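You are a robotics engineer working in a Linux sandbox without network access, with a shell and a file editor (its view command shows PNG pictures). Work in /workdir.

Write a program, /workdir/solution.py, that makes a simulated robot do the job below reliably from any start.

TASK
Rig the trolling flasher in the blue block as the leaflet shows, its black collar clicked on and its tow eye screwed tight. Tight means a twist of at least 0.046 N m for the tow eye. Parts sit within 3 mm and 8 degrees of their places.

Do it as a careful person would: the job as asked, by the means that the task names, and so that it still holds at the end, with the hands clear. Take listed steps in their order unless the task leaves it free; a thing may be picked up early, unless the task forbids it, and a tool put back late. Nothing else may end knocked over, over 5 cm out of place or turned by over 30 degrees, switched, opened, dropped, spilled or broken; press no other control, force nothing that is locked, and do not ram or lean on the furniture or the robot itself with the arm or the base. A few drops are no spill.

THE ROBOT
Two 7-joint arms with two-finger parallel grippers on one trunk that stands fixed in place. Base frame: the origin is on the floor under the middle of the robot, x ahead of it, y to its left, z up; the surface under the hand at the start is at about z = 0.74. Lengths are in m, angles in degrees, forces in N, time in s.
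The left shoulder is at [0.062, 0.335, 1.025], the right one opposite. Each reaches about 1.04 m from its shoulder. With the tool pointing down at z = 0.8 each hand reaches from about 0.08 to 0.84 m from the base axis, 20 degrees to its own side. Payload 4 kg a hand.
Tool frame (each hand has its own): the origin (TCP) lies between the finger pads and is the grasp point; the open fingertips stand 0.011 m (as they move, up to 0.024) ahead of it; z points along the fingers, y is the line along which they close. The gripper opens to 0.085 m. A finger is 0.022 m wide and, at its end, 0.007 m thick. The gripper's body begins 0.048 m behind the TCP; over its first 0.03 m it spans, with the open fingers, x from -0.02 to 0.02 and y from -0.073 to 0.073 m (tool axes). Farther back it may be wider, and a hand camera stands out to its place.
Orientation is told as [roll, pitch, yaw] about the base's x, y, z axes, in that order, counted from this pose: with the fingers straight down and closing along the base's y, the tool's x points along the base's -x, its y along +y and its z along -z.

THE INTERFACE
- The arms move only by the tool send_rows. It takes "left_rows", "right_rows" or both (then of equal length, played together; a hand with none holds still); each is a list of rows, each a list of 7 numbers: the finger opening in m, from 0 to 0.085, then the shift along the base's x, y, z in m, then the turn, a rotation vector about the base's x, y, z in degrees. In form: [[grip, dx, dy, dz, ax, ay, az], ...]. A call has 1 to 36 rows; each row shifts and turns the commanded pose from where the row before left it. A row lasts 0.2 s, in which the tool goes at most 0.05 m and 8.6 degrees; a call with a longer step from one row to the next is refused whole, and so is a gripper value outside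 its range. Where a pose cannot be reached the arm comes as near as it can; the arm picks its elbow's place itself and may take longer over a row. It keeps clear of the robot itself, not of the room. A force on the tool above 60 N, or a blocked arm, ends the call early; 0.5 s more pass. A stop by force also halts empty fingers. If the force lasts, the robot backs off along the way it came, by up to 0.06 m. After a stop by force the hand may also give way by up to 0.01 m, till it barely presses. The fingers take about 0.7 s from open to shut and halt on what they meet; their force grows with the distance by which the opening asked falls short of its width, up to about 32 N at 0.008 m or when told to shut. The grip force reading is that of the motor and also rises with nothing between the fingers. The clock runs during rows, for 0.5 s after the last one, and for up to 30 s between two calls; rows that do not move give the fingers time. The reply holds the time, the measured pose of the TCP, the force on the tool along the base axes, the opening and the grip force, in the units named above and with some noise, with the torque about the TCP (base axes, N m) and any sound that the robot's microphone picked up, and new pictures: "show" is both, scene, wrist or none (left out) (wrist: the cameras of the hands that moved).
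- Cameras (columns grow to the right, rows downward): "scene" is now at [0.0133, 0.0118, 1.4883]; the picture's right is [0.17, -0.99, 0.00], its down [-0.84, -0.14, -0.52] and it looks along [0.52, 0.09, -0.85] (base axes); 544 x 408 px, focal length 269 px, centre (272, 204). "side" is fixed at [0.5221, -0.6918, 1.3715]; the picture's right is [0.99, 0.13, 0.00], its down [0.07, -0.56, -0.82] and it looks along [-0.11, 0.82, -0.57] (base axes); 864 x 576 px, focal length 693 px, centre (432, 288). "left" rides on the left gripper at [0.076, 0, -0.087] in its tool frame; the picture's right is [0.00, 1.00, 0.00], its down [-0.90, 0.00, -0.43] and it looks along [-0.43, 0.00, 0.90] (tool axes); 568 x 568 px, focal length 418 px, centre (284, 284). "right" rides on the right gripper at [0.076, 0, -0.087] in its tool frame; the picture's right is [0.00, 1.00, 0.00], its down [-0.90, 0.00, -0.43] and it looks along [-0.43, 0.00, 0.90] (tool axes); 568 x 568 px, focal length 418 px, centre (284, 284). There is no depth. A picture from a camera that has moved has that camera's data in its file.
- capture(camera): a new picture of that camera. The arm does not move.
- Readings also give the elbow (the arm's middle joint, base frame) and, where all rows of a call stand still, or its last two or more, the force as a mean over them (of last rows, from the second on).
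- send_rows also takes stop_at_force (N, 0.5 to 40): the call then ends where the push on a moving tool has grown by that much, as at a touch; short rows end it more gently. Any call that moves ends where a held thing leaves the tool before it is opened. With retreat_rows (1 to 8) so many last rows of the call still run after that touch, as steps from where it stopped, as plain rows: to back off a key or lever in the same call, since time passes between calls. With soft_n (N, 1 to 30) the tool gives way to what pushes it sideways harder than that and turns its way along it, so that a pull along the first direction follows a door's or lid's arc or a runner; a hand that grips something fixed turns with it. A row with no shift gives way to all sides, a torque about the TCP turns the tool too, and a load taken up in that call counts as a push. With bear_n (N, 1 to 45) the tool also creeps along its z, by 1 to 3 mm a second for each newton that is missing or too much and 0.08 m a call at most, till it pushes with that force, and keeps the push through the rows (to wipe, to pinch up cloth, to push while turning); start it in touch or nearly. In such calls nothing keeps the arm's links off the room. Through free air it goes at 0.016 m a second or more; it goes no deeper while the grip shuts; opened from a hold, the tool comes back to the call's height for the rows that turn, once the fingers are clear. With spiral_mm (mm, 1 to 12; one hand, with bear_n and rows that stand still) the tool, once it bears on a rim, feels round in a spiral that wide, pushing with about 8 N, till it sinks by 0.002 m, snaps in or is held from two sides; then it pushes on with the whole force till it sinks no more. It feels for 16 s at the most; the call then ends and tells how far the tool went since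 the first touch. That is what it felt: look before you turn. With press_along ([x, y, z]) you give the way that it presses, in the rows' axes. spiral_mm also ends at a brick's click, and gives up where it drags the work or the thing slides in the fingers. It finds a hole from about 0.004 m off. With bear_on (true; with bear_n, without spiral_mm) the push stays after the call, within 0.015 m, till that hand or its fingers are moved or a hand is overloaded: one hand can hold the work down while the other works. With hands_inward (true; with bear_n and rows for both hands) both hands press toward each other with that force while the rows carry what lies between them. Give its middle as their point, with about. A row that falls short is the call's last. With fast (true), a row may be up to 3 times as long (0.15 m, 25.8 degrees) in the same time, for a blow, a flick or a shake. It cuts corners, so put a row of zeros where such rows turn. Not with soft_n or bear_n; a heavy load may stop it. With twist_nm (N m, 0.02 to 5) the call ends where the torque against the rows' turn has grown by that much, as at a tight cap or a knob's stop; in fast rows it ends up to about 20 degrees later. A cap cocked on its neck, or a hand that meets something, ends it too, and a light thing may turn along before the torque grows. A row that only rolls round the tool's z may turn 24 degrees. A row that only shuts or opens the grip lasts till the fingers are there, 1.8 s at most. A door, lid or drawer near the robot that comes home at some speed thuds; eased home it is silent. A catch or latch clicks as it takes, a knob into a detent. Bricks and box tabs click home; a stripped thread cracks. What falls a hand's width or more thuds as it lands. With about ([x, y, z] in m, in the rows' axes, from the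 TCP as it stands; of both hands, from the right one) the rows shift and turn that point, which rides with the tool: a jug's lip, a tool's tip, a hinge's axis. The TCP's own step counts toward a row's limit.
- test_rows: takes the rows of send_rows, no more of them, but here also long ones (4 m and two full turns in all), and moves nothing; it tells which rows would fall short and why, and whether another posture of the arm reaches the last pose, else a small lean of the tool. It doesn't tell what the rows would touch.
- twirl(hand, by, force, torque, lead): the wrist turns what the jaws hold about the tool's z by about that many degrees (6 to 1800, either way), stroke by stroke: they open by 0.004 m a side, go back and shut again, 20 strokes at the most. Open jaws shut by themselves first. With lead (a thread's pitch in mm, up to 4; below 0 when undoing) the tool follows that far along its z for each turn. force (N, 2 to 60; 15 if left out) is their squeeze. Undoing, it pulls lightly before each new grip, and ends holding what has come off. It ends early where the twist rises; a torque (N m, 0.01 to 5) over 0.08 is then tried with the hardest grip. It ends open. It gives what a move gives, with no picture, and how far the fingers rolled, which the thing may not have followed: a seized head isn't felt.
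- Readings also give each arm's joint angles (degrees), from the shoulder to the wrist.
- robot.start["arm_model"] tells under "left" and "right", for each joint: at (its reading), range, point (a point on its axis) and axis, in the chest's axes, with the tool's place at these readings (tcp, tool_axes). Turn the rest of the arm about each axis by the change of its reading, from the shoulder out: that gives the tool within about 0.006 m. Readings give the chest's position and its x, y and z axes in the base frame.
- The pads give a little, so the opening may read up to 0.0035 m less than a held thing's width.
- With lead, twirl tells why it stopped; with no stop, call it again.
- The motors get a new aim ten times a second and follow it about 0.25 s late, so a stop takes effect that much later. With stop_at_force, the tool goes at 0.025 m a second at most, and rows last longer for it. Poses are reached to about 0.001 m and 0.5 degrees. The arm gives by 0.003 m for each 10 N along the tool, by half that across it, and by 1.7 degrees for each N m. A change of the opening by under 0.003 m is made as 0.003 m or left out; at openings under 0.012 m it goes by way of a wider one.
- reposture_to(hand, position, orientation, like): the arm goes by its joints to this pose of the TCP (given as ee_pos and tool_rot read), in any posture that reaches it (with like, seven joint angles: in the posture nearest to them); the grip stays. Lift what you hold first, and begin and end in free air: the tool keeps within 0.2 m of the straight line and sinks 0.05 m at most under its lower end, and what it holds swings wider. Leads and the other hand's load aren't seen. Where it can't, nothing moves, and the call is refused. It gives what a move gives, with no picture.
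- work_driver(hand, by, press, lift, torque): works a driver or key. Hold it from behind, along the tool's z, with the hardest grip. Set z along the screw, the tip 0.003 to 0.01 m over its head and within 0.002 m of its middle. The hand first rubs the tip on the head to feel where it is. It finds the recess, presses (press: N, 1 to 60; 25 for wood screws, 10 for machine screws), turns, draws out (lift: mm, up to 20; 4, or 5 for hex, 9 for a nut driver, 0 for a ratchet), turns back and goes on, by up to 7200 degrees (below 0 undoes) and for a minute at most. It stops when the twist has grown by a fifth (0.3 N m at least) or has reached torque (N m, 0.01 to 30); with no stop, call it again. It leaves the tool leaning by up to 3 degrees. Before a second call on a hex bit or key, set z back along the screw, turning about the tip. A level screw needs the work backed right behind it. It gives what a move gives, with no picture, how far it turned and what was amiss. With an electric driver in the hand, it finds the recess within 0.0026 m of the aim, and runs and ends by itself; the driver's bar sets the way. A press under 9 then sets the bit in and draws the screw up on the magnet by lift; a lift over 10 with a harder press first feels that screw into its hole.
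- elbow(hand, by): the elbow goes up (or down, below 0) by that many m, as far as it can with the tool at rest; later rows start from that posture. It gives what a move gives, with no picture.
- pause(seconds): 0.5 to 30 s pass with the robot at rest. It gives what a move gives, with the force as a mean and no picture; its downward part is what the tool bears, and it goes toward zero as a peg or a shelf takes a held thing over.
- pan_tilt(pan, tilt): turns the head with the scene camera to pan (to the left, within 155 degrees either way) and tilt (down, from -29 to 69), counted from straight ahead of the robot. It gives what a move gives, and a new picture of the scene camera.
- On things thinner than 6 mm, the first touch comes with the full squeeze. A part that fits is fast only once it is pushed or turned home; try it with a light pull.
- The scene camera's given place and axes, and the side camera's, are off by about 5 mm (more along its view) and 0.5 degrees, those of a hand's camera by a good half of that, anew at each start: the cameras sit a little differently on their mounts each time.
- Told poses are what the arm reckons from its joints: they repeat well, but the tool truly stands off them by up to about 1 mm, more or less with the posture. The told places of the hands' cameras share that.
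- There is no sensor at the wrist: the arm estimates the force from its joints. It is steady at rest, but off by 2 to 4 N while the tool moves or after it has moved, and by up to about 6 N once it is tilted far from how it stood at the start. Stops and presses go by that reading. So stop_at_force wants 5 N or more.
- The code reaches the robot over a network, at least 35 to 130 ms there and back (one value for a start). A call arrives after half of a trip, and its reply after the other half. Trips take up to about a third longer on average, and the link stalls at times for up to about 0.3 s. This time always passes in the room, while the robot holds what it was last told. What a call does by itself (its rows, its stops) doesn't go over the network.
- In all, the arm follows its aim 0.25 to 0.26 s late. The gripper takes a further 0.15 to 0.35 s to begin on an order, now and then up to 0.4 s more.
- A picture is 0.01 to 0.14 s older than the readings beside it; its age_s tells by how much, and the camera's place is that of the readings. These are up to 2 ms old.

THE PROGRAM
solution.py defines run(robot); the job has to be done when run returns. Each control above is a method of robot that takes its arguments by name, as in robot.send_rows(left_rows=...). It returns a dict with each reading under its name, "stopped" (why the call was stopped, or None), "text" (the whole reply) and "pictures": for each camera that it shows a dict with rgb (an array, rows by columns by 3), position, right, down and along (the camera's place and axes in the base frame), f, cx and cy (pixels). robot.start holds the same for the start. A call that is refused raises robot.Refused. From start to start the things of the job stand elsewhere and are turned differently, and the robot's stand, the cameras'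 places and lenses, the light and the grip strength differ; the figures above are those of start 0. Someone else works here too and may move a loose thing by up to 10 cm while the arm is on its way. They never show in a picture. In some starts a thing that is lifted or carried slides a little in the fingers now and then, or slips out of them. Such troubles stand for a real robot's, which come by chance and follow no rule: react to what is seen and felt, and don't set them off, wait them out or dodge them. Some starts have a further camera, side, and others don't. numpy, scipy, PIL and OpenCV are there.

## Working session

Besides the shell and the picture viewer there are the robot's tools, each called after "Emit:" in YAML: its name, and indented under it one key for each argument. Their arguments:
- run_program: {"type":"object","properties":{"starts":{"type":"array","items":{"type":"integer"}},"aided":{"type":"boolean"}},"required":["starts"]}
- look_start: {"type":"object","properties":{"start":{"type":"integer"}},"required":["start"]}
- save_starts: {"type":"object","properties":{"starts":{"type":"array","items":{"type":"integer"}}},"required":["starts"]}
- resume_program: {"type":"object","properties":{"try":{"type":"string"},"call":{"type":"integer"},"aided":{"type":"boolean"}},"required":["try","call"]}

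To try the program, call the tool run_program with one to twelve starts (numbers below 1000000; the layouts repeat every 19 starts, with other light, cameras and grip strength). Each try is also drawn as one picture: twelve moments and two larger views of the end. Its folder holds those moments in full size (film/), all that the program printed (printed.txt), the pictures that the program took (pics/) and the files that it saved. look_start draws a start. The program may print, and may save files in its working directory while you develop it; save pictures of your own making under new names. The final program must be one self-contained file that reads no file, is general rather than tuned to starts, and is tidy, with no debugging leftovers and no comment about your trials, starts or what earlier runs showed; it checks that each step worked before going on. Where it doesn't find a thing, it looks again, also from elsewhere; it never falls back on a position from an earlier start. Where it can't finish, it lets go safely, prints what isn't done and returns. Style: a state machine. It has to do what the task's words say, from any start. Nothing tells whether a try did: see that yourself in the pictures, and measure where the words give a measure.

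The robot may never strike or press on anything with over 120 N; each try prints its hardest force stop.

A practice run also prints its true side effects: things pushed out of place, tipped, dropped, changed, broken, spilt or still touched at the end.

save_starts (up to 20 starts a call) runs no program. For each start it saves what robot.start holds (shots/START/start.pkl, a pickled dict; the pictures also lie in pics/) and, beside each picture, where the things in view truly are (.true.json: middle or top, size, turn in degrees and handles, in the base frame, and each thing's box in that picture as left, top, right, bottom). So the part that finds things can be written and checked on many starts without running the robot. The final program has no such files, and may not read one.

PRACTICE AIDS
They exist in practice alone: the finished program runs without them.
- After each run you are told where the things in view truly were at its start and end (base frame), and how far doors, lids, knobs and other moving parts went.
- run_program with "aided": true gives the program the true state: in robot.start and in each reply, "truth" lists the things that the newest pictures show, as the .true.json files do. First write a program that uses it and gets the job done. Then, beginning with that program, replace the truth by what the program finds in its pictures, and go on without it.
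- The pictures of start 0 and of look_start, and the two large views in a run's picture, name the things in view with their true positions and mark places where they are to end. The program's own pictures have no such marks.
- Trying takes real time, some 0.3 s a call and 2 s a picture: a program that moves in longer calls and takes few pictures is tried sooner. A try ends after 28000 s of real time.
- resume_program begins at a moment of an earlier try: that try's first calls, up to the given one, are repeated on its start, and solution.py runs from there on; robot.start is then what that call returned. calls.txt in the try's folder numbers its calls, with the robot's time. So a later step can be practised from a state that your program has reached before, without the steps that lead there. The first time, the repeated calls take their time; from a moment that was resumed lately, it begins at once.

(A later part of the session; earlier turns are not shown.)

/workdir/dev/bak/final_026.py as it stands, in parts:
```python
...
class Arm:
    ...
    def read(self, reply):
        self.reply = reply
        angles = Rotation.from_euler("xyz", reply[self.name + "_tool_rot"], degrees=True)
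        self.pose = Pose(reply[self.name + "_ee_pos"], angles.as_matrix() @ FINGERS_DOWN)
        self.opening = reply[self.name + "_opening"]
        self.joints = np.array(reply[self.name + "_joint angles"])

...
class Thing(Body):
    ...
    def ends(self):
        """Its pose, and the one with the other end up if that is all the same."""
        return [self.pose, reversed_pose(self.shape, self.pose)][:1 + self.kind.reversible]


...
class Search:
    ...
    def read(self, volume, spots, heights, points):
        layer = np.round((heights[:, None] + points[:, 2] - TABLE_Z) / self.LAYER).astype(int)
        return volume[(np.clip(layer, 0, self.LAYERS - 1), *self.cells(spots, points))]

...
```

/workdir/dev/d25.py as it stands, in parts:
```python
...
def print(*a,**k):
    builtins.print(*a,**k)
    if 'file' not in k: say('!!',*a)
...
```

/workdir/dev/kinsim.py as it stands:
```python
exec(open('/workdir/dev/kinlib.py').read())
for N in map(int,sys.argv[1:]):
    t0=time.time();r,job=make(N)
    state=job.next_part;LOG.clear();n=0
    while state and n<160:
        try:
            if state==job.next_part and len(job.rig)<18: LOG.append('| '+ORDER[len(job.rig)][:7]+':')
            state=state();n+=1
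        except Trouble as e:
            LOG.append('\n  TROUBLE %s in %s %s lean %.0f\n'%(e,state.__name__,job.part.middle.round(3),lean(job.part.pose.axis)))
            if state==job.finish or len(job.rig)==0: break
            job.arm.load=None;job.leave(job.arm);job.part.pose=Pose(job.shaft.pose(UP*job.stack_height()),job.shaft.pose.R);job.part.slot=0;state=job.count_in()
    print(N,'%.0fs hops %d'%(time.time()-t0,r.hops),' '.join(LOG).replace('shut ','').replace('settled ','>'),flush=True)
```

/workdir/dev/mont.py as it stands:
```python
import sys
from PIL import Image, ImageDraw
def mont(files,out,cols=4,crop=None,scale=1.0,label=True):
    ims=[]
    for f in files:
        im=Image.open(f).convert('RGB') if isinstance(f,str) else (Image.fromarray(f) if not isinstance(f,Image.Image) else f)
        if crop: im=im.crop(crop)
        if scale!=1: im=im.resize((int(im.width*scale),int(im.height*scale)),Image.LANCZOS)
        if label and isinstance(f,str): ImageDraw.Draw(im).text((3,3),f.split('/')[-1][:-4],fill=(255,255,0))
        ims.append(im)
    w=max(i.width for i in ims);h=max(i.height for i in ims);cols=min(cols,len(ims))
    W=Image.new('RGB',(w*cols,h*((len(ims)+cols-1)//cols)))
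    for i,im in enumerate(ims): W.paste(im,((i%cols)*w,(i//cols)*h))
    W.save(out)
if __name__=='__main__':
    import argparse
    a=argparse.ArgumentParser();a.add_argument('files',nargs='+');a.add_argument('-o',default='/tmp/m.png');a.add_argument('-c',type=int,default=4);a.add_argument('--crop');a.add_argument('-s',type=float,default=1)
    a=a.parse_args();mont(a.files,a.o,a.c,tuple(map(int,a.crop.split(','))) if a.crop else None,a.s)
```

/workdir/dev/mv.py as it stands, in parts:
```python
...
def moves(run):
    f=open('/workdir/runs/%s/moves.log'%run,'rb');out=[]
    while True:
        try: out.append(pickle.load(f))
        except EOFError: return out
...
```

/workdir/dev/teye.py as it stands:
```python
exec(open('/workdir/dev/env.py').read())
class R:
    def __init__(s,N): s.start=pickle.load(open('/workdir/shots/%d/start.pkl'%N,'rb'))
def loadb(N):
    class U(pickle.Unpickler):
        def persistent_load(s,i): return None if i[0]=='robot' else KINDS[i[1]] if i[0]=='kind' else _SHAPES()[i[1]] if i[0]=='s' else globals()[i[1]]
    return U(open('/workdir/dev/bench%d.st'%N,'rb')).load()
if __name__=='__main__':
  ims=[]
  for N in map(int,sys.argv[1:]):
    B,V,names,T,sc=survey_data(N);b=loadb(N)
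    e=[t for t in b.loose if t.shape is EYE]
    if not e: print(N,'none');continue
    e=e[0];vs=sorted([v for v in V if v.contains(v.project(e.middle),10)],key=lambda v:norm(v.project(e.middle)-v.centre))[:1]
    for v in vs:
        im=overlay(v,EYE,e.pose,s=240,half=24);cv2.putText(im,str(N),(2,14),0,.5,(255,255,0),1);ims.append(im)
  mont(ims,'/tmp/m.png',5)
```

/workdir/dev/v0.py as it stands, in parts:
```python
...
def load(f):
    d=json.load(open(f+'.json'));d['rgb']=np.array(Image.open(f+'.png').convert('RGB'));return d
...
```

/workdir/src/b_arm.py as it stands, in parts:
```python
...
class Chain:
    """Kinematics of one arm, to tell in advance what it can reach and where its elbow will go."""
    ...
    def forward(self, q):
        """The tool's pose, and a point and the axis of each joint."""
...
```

View /tmp/m1.png

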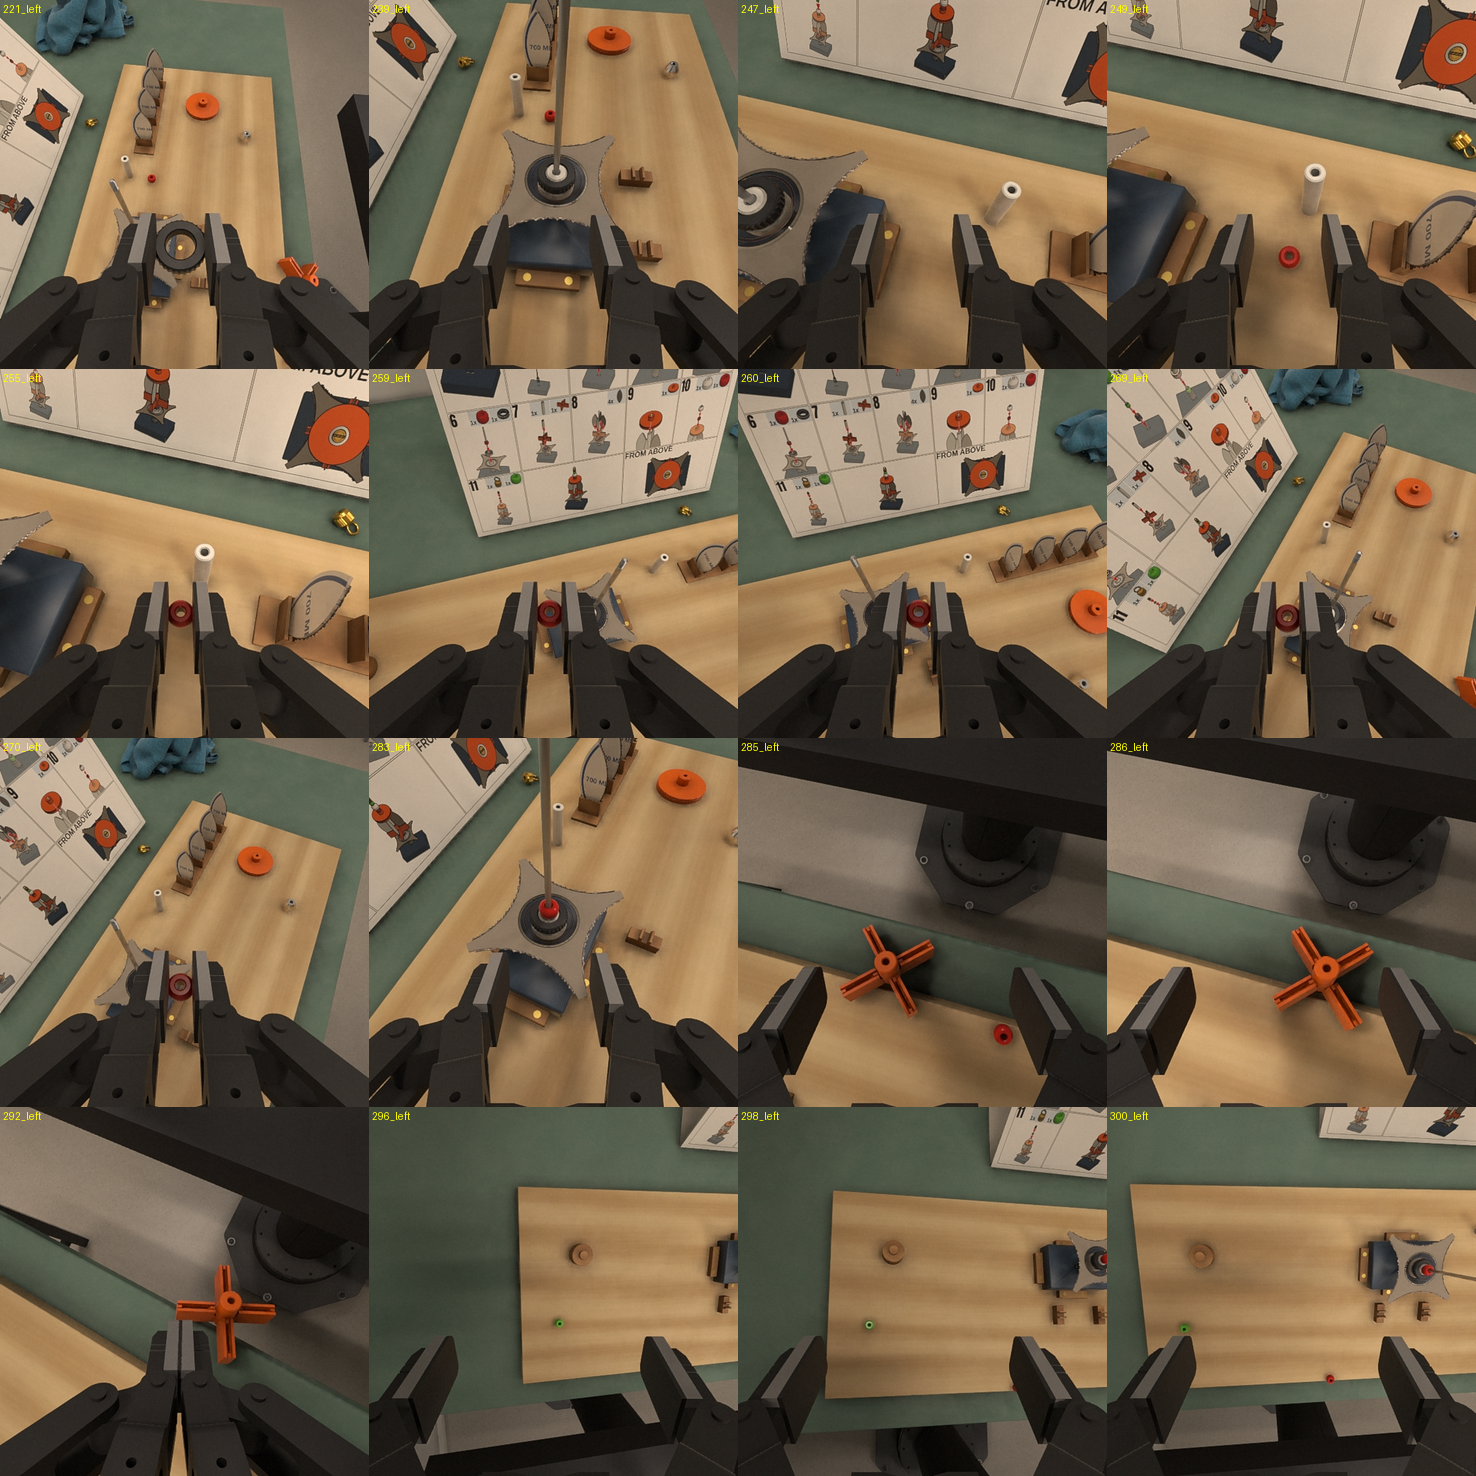

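```bash
cd /workdir; cat > dev/ends.py <<'E'
"""Close views of the finished rigs: the program's last picture of each try."""
import sys,glob,json,numpy as np
sys.path.insert(0,'/workdir/dev')
from mont import mont
from PIL import Image,ImageDraw
ims=[]
for s in sys.argv[2:]:
    f=sorted(glob.glob('/workdir/runs/%s_start%s/pics/*.png'%(sys.argv[1],s)))[-1]
    im=Image.open(f).convert('RGB').crop((144,0,424,420)).resize((373,560),Image.LANCZOS)
    ImageDraw.Draw(im).text((3,3),s,fill=(255,255,0));ims.append(im)
mont(ims,'/tmp/m.png',4)
E
python3 dev/ends.py 026 100 101 102 103 104 105 107 108 109 110 111
```

```text
(no output)
```

View /tmp/m.png

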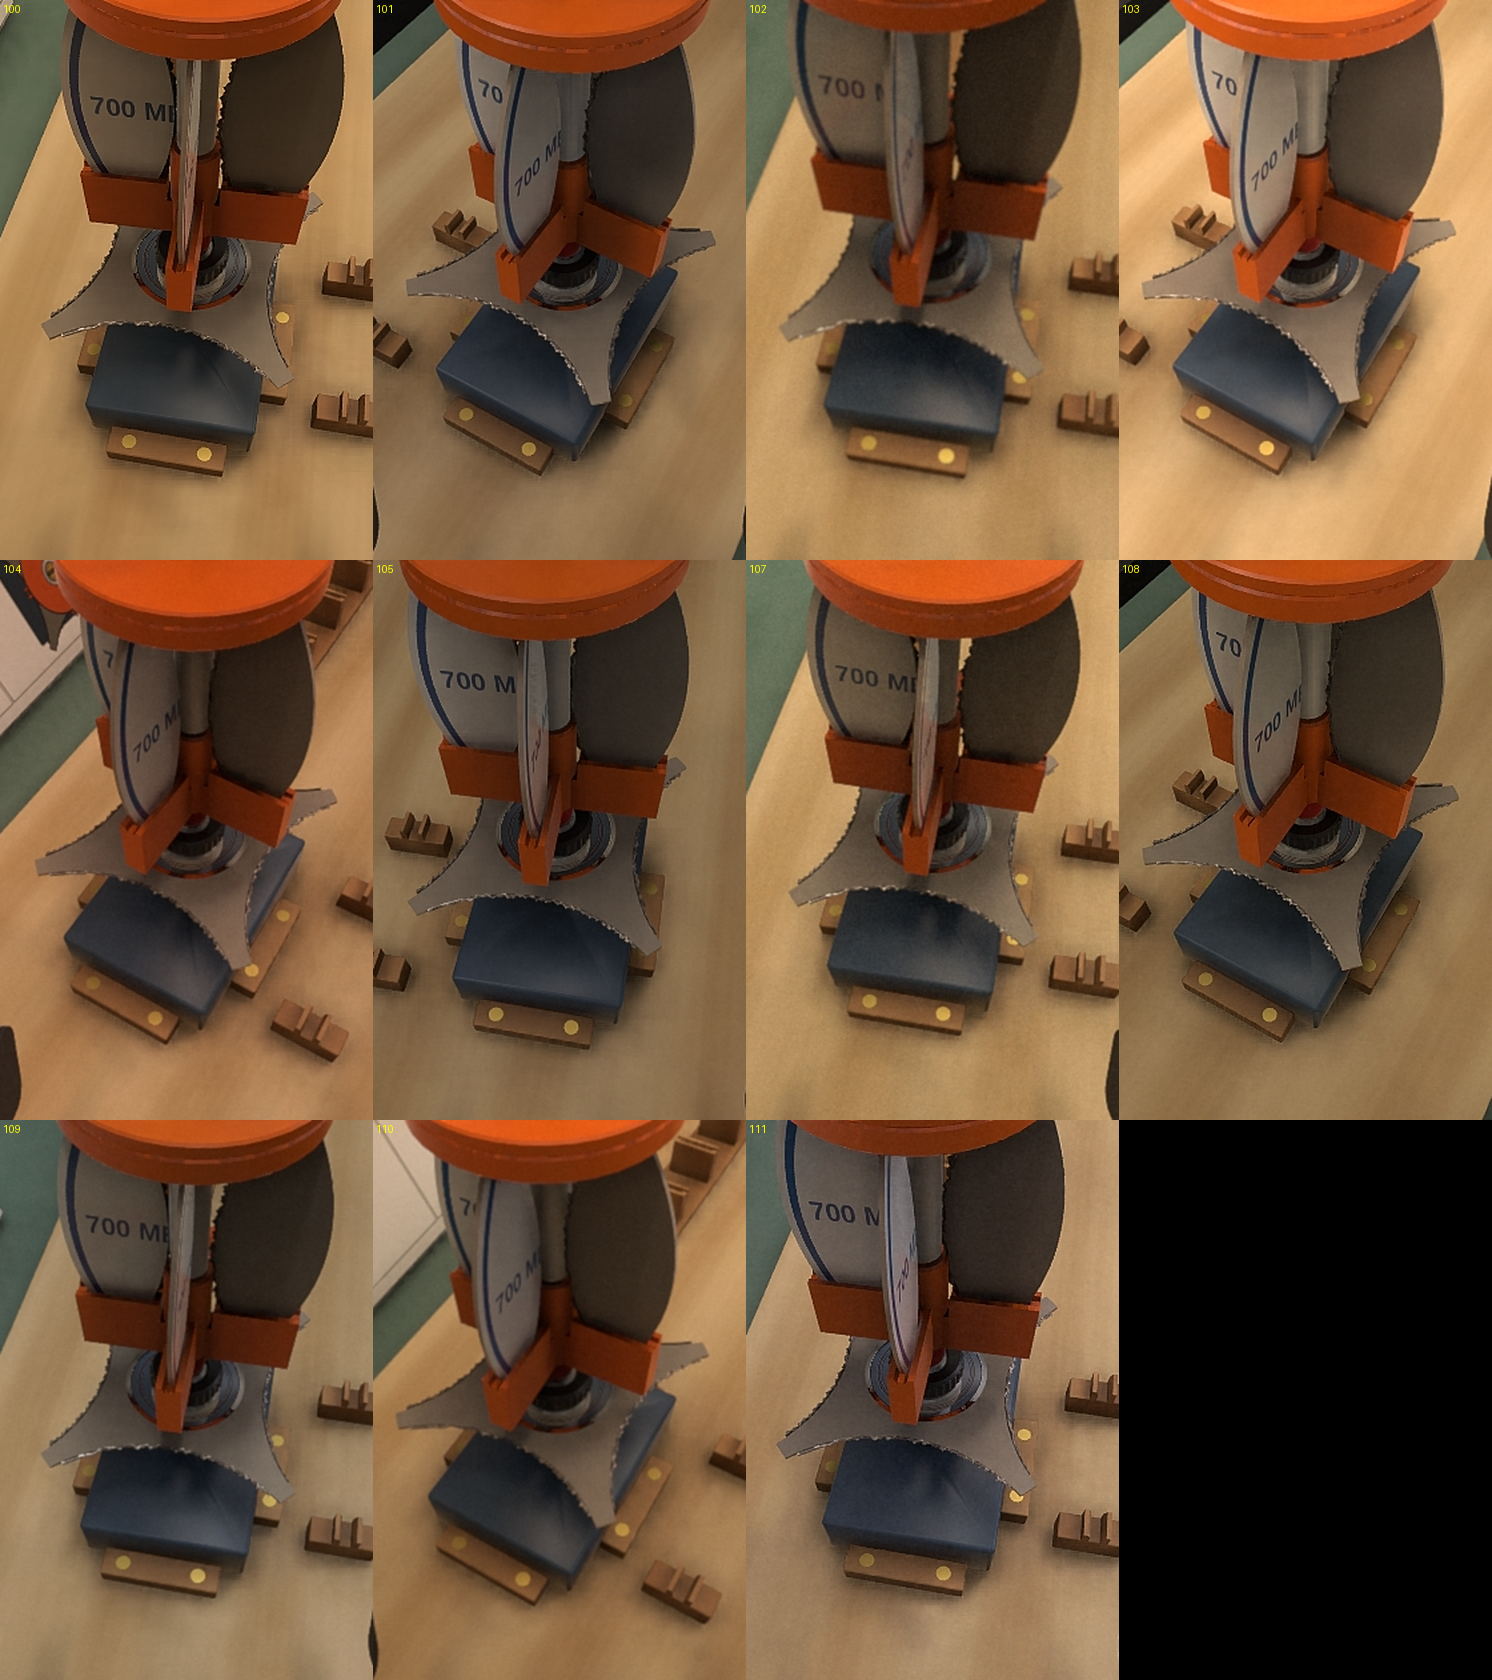

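```bash
cd /workdir; cat > dev/tops.py <<'E'
"""The top of the finished rigs in the last film frame of each try."""
import sys,glob,json,re,numpy as np
sys.path.insert(0,'/workdir/dev')
from mont import mont
from PIL import Image,ImageDraw
ims=[]
for s in sys.argv[2:]:
    d='/workdir/runs/%s_start%s'%(sys.argv[1],s)
    im=Image.open(sorted(glob.glob(d+'/film/*.png'))[-1]).convert('RGB')
    a=np.asarray(im).astype(float);m=(a[...,0]>1.9*a[...,1])&(a[...,0]>130)&(a[...,1]>1.5*a[...,2])
    import cv2
    n,l,st,c=cv2.connectedComponentsWithStats(m.astype(np.uint8));k=1+st[1:,4].argmax();x,y=c[k]
    w=im.width/544*30
    cr=im.crop((int(x-w),int(y-w*1.3),int(x+w),int(y+w*1.3))).resize((360,468),Image.LANCZOS)
    ImageDraw.Draw(cr).text((3,3),s+' '+str(im.size),fill=(255,255,0));ims.append(cr)
mont(ims,'/tmp/m.png',4)
E
python3 dev/tops.py 026 100 101 102 103 104 105 107 108 109 110 111; for s in 100 101 102 103 104 105 107 108 109 110 111; do echo $s $(grep -c twirl runs/026_start$s/calls.txt); done | tr '\n' ';'
```

```text
100 10;101 11;102 11;103 10;104 10;105 11;107 11;108 11;109 11;110 10;111 10;
```

View /tmp/m.png

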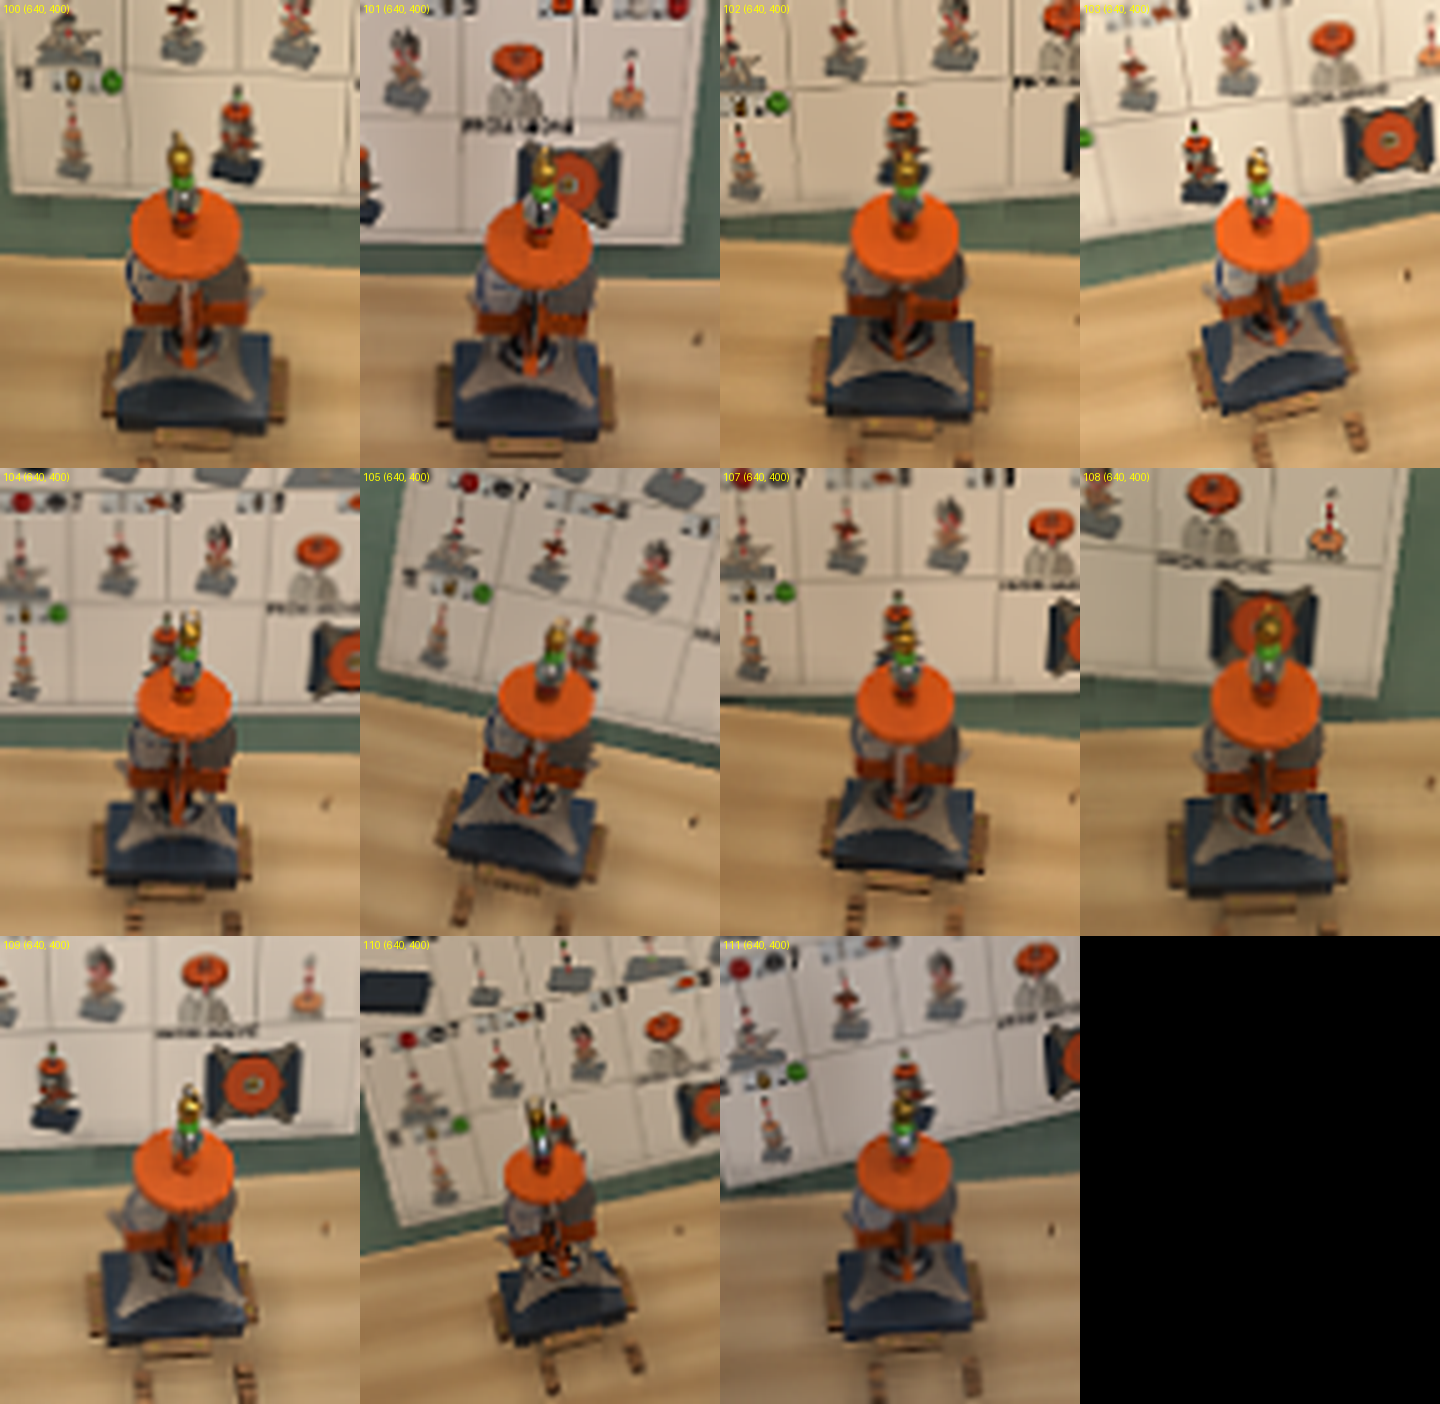

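```bash
cd /workdir
cat > dev/tlean.py <<'E'
import sys,pickle,glob,re,numpy as np
for s in sys.argv[2:]:
    d='/workdir/runs/%s_start%s'%(sys.argv[1],s);T=[]
    with open(d+'/truth.log','rb') as f:
        while True:
            try:T.append(pickle.load(f))
            except EOFError:break
    cks=[(int(m[1]),m[2],int(m[3])) for m in re.finditer(r'== ck (\d+) (\w+) (\d+)',open(d+'/log.txt').read())]
    x0=None;out=[];last=None
    for n,t,tr in T:
        sh=[a for a in tr if a['name']=='flasher shaft']
        if not sh: continue
        c=np.array(sh[0]['centre'])
        if x0 is None: x0=c.copy()
        if abs(c[2]-.873)<.002:
            st=[k for k in cks if k[0]<n][-1]
            v=(round((c[0]-x0[0]-.0755)*1000,1),round((c[1]-x0[1]+.0141)*1000,1))
            if last is None or abs(v[0]-last[0])>.25 or abs(v[1]-last[1])>.25: out.append('%d%s:%.1f,%.1f'%(st[2],st[1][:4],*v));last=v
    print(s,x0,' '.join(out),'END',v,sh[0].get('tilt') if sh else '')
print(T[-1][2][:2])
E
python3 dev/tlean.py 025 89 90 91 92 93 94 95 96 97 98 99 200
```

```text
89 [ 0.35  -0.026  0.772] 0draw:-0.5,0.1 2draw:1.5,0.1 6thre:2.5,0.1 7take:1.5,0.1 7thre:2.5,0.1 18chec:-0.5,0.1 END (np.float64(-0.5), np.float64(0.1)) 0
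90 [ 0.35  -0.076  0.772] 0draw:1.5,0.1 1draw:2.5,0.1 3draw:1.5,0.1 4draw:0.5,0.1 5take:-0.5,0.1 5draw:0.5,0.1 6draw:2.5,0.1 16thre:2.5,1.1 16draw:2.5,0.1 18chec:-0.5,0.1 18chec:0.5,0.1 END (np.float64(0.5), np.float64(0.1)) 0
91 [ 0.5   -0.076  0.772] 0draw:-2.5,0.1 1thre:-2.5,1.1 1draw:-2.5,0.1 3thre:-3.5,0.1 3draw:-2.5,0.1 6thre:-3.5,0.1 6draw:-1.5,0.1 7take:-0.5,0.1 7thre:-0.5,1.1 7draw:-0.5,0.1 8surv:-2.5,0.1 8thre:-3.5,1.1 8draw:-2.5,0.1 9slot:-0.5,0.1 10slot:-1.5,0.1 11slot:-2.5,0.1 13thre:-3.5,0.1 14take:-2.5,0.1 14thre:-3.5,0.1 15take:-2.5,0.1 15draw:-3.5,0.1 18chec:-0.5,0.1 18chec:0.5,0.1 18chec:1.5,0.1 END (np.float64(1.5), np.float64(0.1)) 1
92 [ 0.35  -0.026  0.772] 0draw:0.5,0.1 1draw:-0.5,0.1 2thre:-0.5,1.1 2draw:-2.5,0.1 3thre:-3.5,0.1 3draw:-2.5,0.1 6thre:-3.5,0.1 6draw:-1.5,0.1 8draw:-2.5,0.1 13thre:-3.5,0.1 14take:-2.5,0.1 14thre:-3.5,0.1 15take:-2.5,0.1 15thre:-3.5,1.1 15draw:-3.5,0.1 18chec:-0.5,0.1 END (np.float64(-0.5), np.float64(0.1)) 0
93 [0.4   0.024 0.772] 0draw:-2.5,0.1 1thre:-3.5,0.1 1draw:-2.5,0.1 3thre:-3.5,0.1 3draw:-2.5,0.1 7thre:-3.5,0.1 9slot:-0.5,0.1 10take:0.5,0.1 11slot:1.5,0.1 12slot:-0.5,0.1 13take:-1.5,0.1 18chec:-2.5,0.1 18chec:0.5,0.1 END (np.float64(0.5), np.float64(0.1)) 1
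94 [0.4   0.074 0.772] 0draw:-0.5,0.1 1draw:-1.5,0.1 2take:-0.5,0.1 4draw:-1.5,0.1 5take:-0.5,0.1 9take:0.5,0.1 9slot:1.5,0.1 13draw:2.5,0.1 18chec:-0.5,0.1 18chec:2.5,0.1 18chec:-1.5,0.1 18chec:-2.5,0.1 END (np.float64(-2.5), np.float64(0.1)) 1
95 [0.45  0.074 0.772] 0draw:-0.5,0.1 1draw:1.5,0.1 2thre:2.5,0.1 2draw:1.5,0.1 3thre:2.5,0.1 3draw:1.5,0.1 5draw:-0.5,0.1 7draw:0.5,0.1 8take:-0.5,0.1 11slot:-1.5,0.1 16appr:-2.5,0.1 16draw:-1.5,0.1 17appr:-2.5,0.1 18chec:-0.5,0.1 18chec:1.5,0.1 18chec:-2.5,0.1 18chec:-0.5,0.1 18chec:0.5,0.1 18chec:-2.5,0.1 END (np.float64(-2.5), np.float64(0.1)) 1
96 [0.45  0.024 0.772] 0draw:-0.5,0.1 3draw:1.5,0.1 5draw:-2.5,0.1 8thre:-3.5,0.1 8draw:-2.5,0.1 10slot:-1.5,0.1 10slot:-2.5,0.1 16thre:-3.5,0.1 16draw:-2.5,0.1 17star:-3.5,0.1 18chec:-1.5,0.1 18chec:0.5,0.1 18chec:1.5,0.1 END (np.float64(1.5), np.float64(0.1)) 1
97 [ 0.45  -0.026  0.772] 0draw:-0.5,0.1 2draw:-1.5,0.1 3take:-0.5,0.1 5draw:-2.5,0.1 10slot:0.5,0.1 12slot:-2.5,0.1 15thre:-3.5,0.1 15draw:-2.5,0.1 16thre:-3.5,0.1 16draw:-2.5,0.1 18chec:-0.5,0.1 18chec:0.5,0.1 18chec:-0.5,0.1 18chec:1.5,0.1 END (np.float64(1.5), np.float64(0.1)) 1
98 [ 0.45  -0.076  0.772] 0draw:-1.5,0.1 1thre:-2.5,0.1 1draw:-3.5,0.1 10slot:-0.5,0.1 11slot:0.5,0.1 12slot:-2.5,0.1 13thre:-3.5,0.1 18chec:-1.5,0.1 18chec:0.5,0.1 18chec:-1.5,0.1 18chec:1.5,0.1 END (np.float64(1.5), np.float64(0.1)) 1
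99 [ 0.35  -0.076  0.772] 0draw:0.5,0.1 1draw:-0.5,0.1 7draw:0.5,0.1 8take:-0.5,0.1 9slot:1.5,0.1 13thre:2.5,0.1 14appr:1.5,0.1 14thre:2.5,0.1 16thre:2.5,1.1 16draw:2.5,0.1 18chec:0.5,0.1 18chec:-0.5,0.1 18chec:1.5,0.1 END (np.float64(1.5), np.float64(0.1)) 1
200 [0.45  0.074 0.772] 0draw:1.5,0.1 1thre:2.5,0.1 1draw:-1.5,0.1 2draw:-2.5,0.1 18chec:-1.5,0.1 18chec:-2.5,0.1 END (np.float64(-2.5), np.float64(0.1)) 1
[{'name': 'keel weight', 'centre': [0.525, 0.06, 0.795], 'size': [0.018, 0.017, 0.016], 'yaw': -55.0, 'tilt': 1, 'foot_top_z': [0.787, 0.803]}, {'name': 'green rig bead', 'centre': [0.524, 0.06, 0.808], 'size': [0.013, 0.013, 0.01], 'yaw': -163.0, 'tilt': 1, 'foot_top_z': [0.803, 0.813]}]
```

```bash
cd /workdir; cat dev/kinlib.py | head -70; cat > dev/tcarry.py <<'E'
exec(open('/workdir/dev/env.py').read())
import pickle
st=pickle.load(open(sorted(glob.glob('/workdir/shots/*/start.pkl'))[0],'rb'))
ch={n:Chain(st,n) for n in('left','right')}
for s in sys.argv[2:]:
    d='/workdir/runs/%s_start%s'%(sys.argv[1],s);M=[]
    with open(d+'/moves.log','rb') as f:
        while True:
            try:M.append(pickle.load(f))
            except EOFError:break
    T=pickle.load(open(d+'/truth.log','rb'))
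    with open(d+'/truth.log','rb') as f:
        while True:
            sh=[a for a in pickle.load(f)[2] if a['name']=='flasher shaft']
            if sh: break
    cx,cy=sh[0]['centre'][:2];edge=cx-.0+.025-.15
    grip={'left':1,'right':1};t0={};out=[];cur=None
    for (n,k,kw,r),(_,_,_,p) in zip(M[1:],M):
        h=kw.get('hand') or [a[:-5] for a in kw if a.endswith('_rows') and a[:-5] in grip][0]
        if k=='send_rows':
            g=kw[h+'_rows'][-1][0]
            if g==0 and grip[h]>0: t0[h]=r['t'];cur=[np.array(r[h+'_ee_pos']),[]];out.append(cur)
            grip[h]=g
        if grip[h]==0 and k=='reposture_to':
            for u in np.linspace(0,1,9):
                q=np.array(p[h+'_joint angles'])*(1-u)+u*np.array(r[h+'_joint angles'])
                cur[1].append((*ch[h].forward(q)[0].p,p['t']*(1-u)+u*r['t']-t0[h]))
    print(s,'shaft',cx,cy)
    for p0,tr in out:
        if tr:
            tr=np.array(tr);i=tr[:,0].argmin();j=abs(tr[:,1]-cy).argmax()
            if tr[i,0]<min(p0[0]-.01,cx-.07) or abs(tr[j,1]-cy)>.42: print('   from',np.round(p0-[cx,cy,0],3),'nearest',np.round(tr[i]-[cx,cy,0,0],3),'widest',np.round(tr[j]-[cx,cy,0,0],3))
E
python3 dev/tcarry.py 025 89 90 91 92 93 94 95 96 97 98 99 200
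```

```text
"""offline kinematic test of the planner: kinsim.py layouts..."""
exec(open('/workdir/dev/teye.py').read().split("if __name__")[0])
import time
class Sim:
    class Refused(Exception): pass
    def __init__(s,N):
        s.start=pickle.load(open('/workdir/shots/%d/start.pkl'%N,'rb'));s.ch={n:Chain(s.start,n) for n in('left','right')}
        s.q={n:PARKED.copy() for n in s.ch};s.p={n:s.ch[n].forward(s.q[n])[0] for n in s.ch};s.o={n:.085 for n in s.ch};s.hops=0
        s.start={**s.start,**s.reply()}
    def reply(s):
        r=dict(stopped=None,text='heard: snap',t=0)
        for n in s.ch:
            r[n+'_ee_pos']=s.p[n].p;r[n+'_tool_rot']=Rotation.from_matrix(s.p[n].R@FINGERS_DOWN).as_euler('xyz',degrees=True)
            r[n+'_opening']=s.o[n];r[n+'_force']=[0,0,0];r[n+'_joint angles']=s.q[n]
        return r
    def send_rows(s,**kw):
        for n in s.ch:
            for row in kw.get(n+'_rows',[]):
                g=s.p[n].nudged(np.r_[row[1:4],np.radians(row[4:])])
                for p in spread([s.p[n],g])[1:]:
                    q=s.ch[n].solve(s.q[n],p,12)
                    if q is None or np.any(abs(q)>s.ch[n].limits[:,1]): raise Trouble('row fails %s %s %s'%(n,s.q[n].round(),p.p))
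                    s.q[n]=q
                s.p[n]=g;s.o[n]=row[0] if row[0]>0 else s.job.grasp.width
        return s.reply()
    def pause(s,**kw): return s.reply()
    def twirl(s,**kw): return {**s.reply(),'stopped':'torque asked for'}
    def reposture_to(s,hand,position,orientation,like):
        p=Pose(position,Rotation.from_euler('xyz',orientation,degrees=True).as_matrix()@FINGERS_DOWN)
        q=s.ch[hand].solve(np.array(like),p,20);s.hops+=1
        z=min(s.ch[hand].forward(e)[0].p[2] for e in np.linspace(s.q[hand],q,9))
        if z<min(p.p[2],s.p[hand].p[2])-.05: print('   !! sinks');raise s.Refused()
        s.q[hand]=q;s.p[hand]=p;return s.reply()
class V:
    covered=0
    def in_hand(s): return s
def _look(self,*poses,**kw): self.move(*poses,rest=1,**kw);return V()
Arm.look=_look
fit=lambda shape,pose,*a,**k:(pose,1.0)
best_move=lambda shape,pose,*a,**k:pose
Rigger.find_again=lambda self,thing,views:thing.pose
presence=lambda *a:1
HOOD.draw=lambda *a:0
Rigger.measure_spinner=lambda self,t,v:t.pose
Rigger.check_rim_hold=lambda *a:None
_low=Rigger.lower
def _lower(self,distance,down=-UP,**k):
    st=sys._getframe(1).f_code.co_name
    if st=='lower_on_shaft' and sys._getframe(2).f_code.co_name=='start_eye': distance-=.009
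    elif st in('put_back','set_down'): distance-=.001
    elif st in('stand_shaft',) or k.get('force')==6: distance-=.004
    return _low(self,distance,down,**k)
Rigger.lower=_lower
note=lambda *a:None
LOG=[]
def log(a,tag='',tgt=None):
    if tag in('shut','settled','set down','touch') or tag.startswith(('turned','back','in ','swung')):
        az,t=hand_angles(a.pose.R);LOG.append('%s %s(%d,%d)'%(tag,a.name[0],az,t))
def make(N):
    r=Sim(N);job=r.job=Rigger(r);job.bench=loadb(N);[setattr(t,'measured',False) for t in job.bench.loose];job.block=[t for t in job.bench.fixtures if t.shape is BLOCK][0]
    return r,job
89 shaft 0.35 -0.026
   from [-0.014 -0.232  0.781] nearest [-0.081 -0.194  0.818  7.8  ] widest [-0.012 -0.234  0.864  2.85 ]
90 shaft 0.35 -0.076
   from [-0.037  0.403  0.768] nearest [-0.094  0.132  0.942 11.137] widest [-0.028  0.41   0.9    3.45 ]
   from [-0.028 -0.145  0.784] nearest [-0.028 -0.144  0.829  1.9  ] widest [ 0.185  0.43   1.277 14.337]
   from [-0.089 -0.308  0.79 ] nearest [-0.11  -0.231  0.863  8.1  ] widest [-0.09  -0.307  0.865  3.1  ]
   from [-0.061 -0.222  0.783] nearest [-0.087 -0.231  0.935  4.15 ] widest [-0.086 -0.232  0.908  3.562]
   from [-0.069 -0.004  0.784] nearest [-0.08   0.095  0.844  7.8  ] widest [ 0.149  0.125  0.81  13.8  ]
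91 shaft 0.5 -0.076
   from [ 0.112 -0.138  0.784] nearest [-0.024 -0.252  1.38  19.   ] widest [ 0.095 -0.453  1.27  13.075]
   from [-0.049 -0.005  0.785] nearest [-0.102  0.016  0.845  4.7  ] widest [0.098 0.064 1.05  9.3  ]
92 shaft 0.35 -0.026
   from [ 0.008 -0.242  0.782] nearest [-0.102 -0.184  0.85  11.3  ] widest [-0.033 -0.254  0.824  4.4  ]
93 shaft 0.4 0.024
   from [-0.     0.059  0.788] nearest [-0.126  0.011  0.854  8.5  ] widest [-0.05   0.066  0.869  5.425]
   from [-0.111  0.194  0.804] nearest [-0.132  0.205  0.947  3.85 ] widest [-0.131  0.205  0.923  3.337]
   from [ 0.113 -0.139  0.785] nearest [-0.142 -0.202  0.893 15.6  ] widest [-0.047 -0.291  0.888 11.263]
   from [-0.065 -0.338  0.79 ] nearest [-0.091 -0.363  0.977  4.45 ] widest [-0.091 -0.363  0.977  4.45 ]
   from [-0.005  0.31   0.782] nearest [-0.095  0.203  0.848 10.6  ] widest [-0.004  0.31   0.827  1.8  ]
   from [-0.06  -0.222  0.782] nearest [-0.073 -0.237  0.942  3.85 ] widest [-0.073 -0.237  0.942  3.85 ]
94 shaft 0.4 0.074
   from [-0.001  0.06   0.787] nearest [-0.121  0.017  0.852  8.6  ] widest [-0.048  0.069  0.871  5.6  ]
   from [-0.06  -0.223  0.782] nearest [-0.072 -0.239  0.938  3.6  ] widest [-0.072 -0.239  0.938  3.6  ]
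   from [-0.105  0.232  0.782] nearest [-0.122  0.234  0.897  3.5  ] widest [-0.122  0.234  0.879  3.075]
95 shaft 0.45 0.074
   from [-0.     0.06   0.787] nearest [-0.105  0.02   0.856  8.1  ] widest [-0.041  0.067  0.873  5.4  ]
   from [-0.054  0.381  0.766] nearest [-0.12   0.328  0.816  6.075] widest [-0.053  0.38   0.82   3.7  ]
   from [-0.063 -0.223  0.782] nearest [-0.087 -0.242  0.93   3.8  ] widest [-0.087 -0.242  0.93   3.8  ]
96 shaft 0.45 0.024
   from [0.    0.06  0.787] nearest [-0.117  0.01   0.844  8.2  ] widest [-0.045  0.064  0.867  5.275]
97 shaft 0.45 -0.026
   from [ 0.034 -0.148  0.785] nearest [-0.079  0.074  1.139 14.25 ] widest [ 0.034 -0.148  0.91   5.5  ]
98 shaft 0.45 -0.076
   from [-0.138 -0.001  0.798] nearest [-0.155 -0.002  0.839  1.8  ] widest [0.112 0.17  0.844 6.8  ]
   from [0.11  0.167 0.803] nearest [-0.097  0.165  0.851 10.3  ] widest [-0.065  0.191  0.874 13.15 ]
99 shaft 0.35 -0.076
   from [-0.085  0.325  0.783] nearest [-0.098  0.33   0.901  3.15 ] widest [-0.098  0.33   0.901  3.15 ]
   from [-0.082 -0.019  0.784] nearest [-0.093 -0.035  0.94   3.35 ] widest [0.114 0.047 1.025 8.5  ]
   from [-0.061 -0.222  0.783] nearest [-0.087 -0.232  0.935  4.05 ] widest [-0.086 -0.232  0.908  3.487]
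200 shaft 0.45 0.074
   from [-0.     0.059  0.787] nearest [-0.112  0.015  0.842  8.2  ] widest [-0.045  0.065  0.868  5.425]
   from [ 0.146 -0.047  0.784] nearest [-0.095 -0.103  1.058 11.65 ] widest [-0.056 -0.139  0.961 14.7  ]
```

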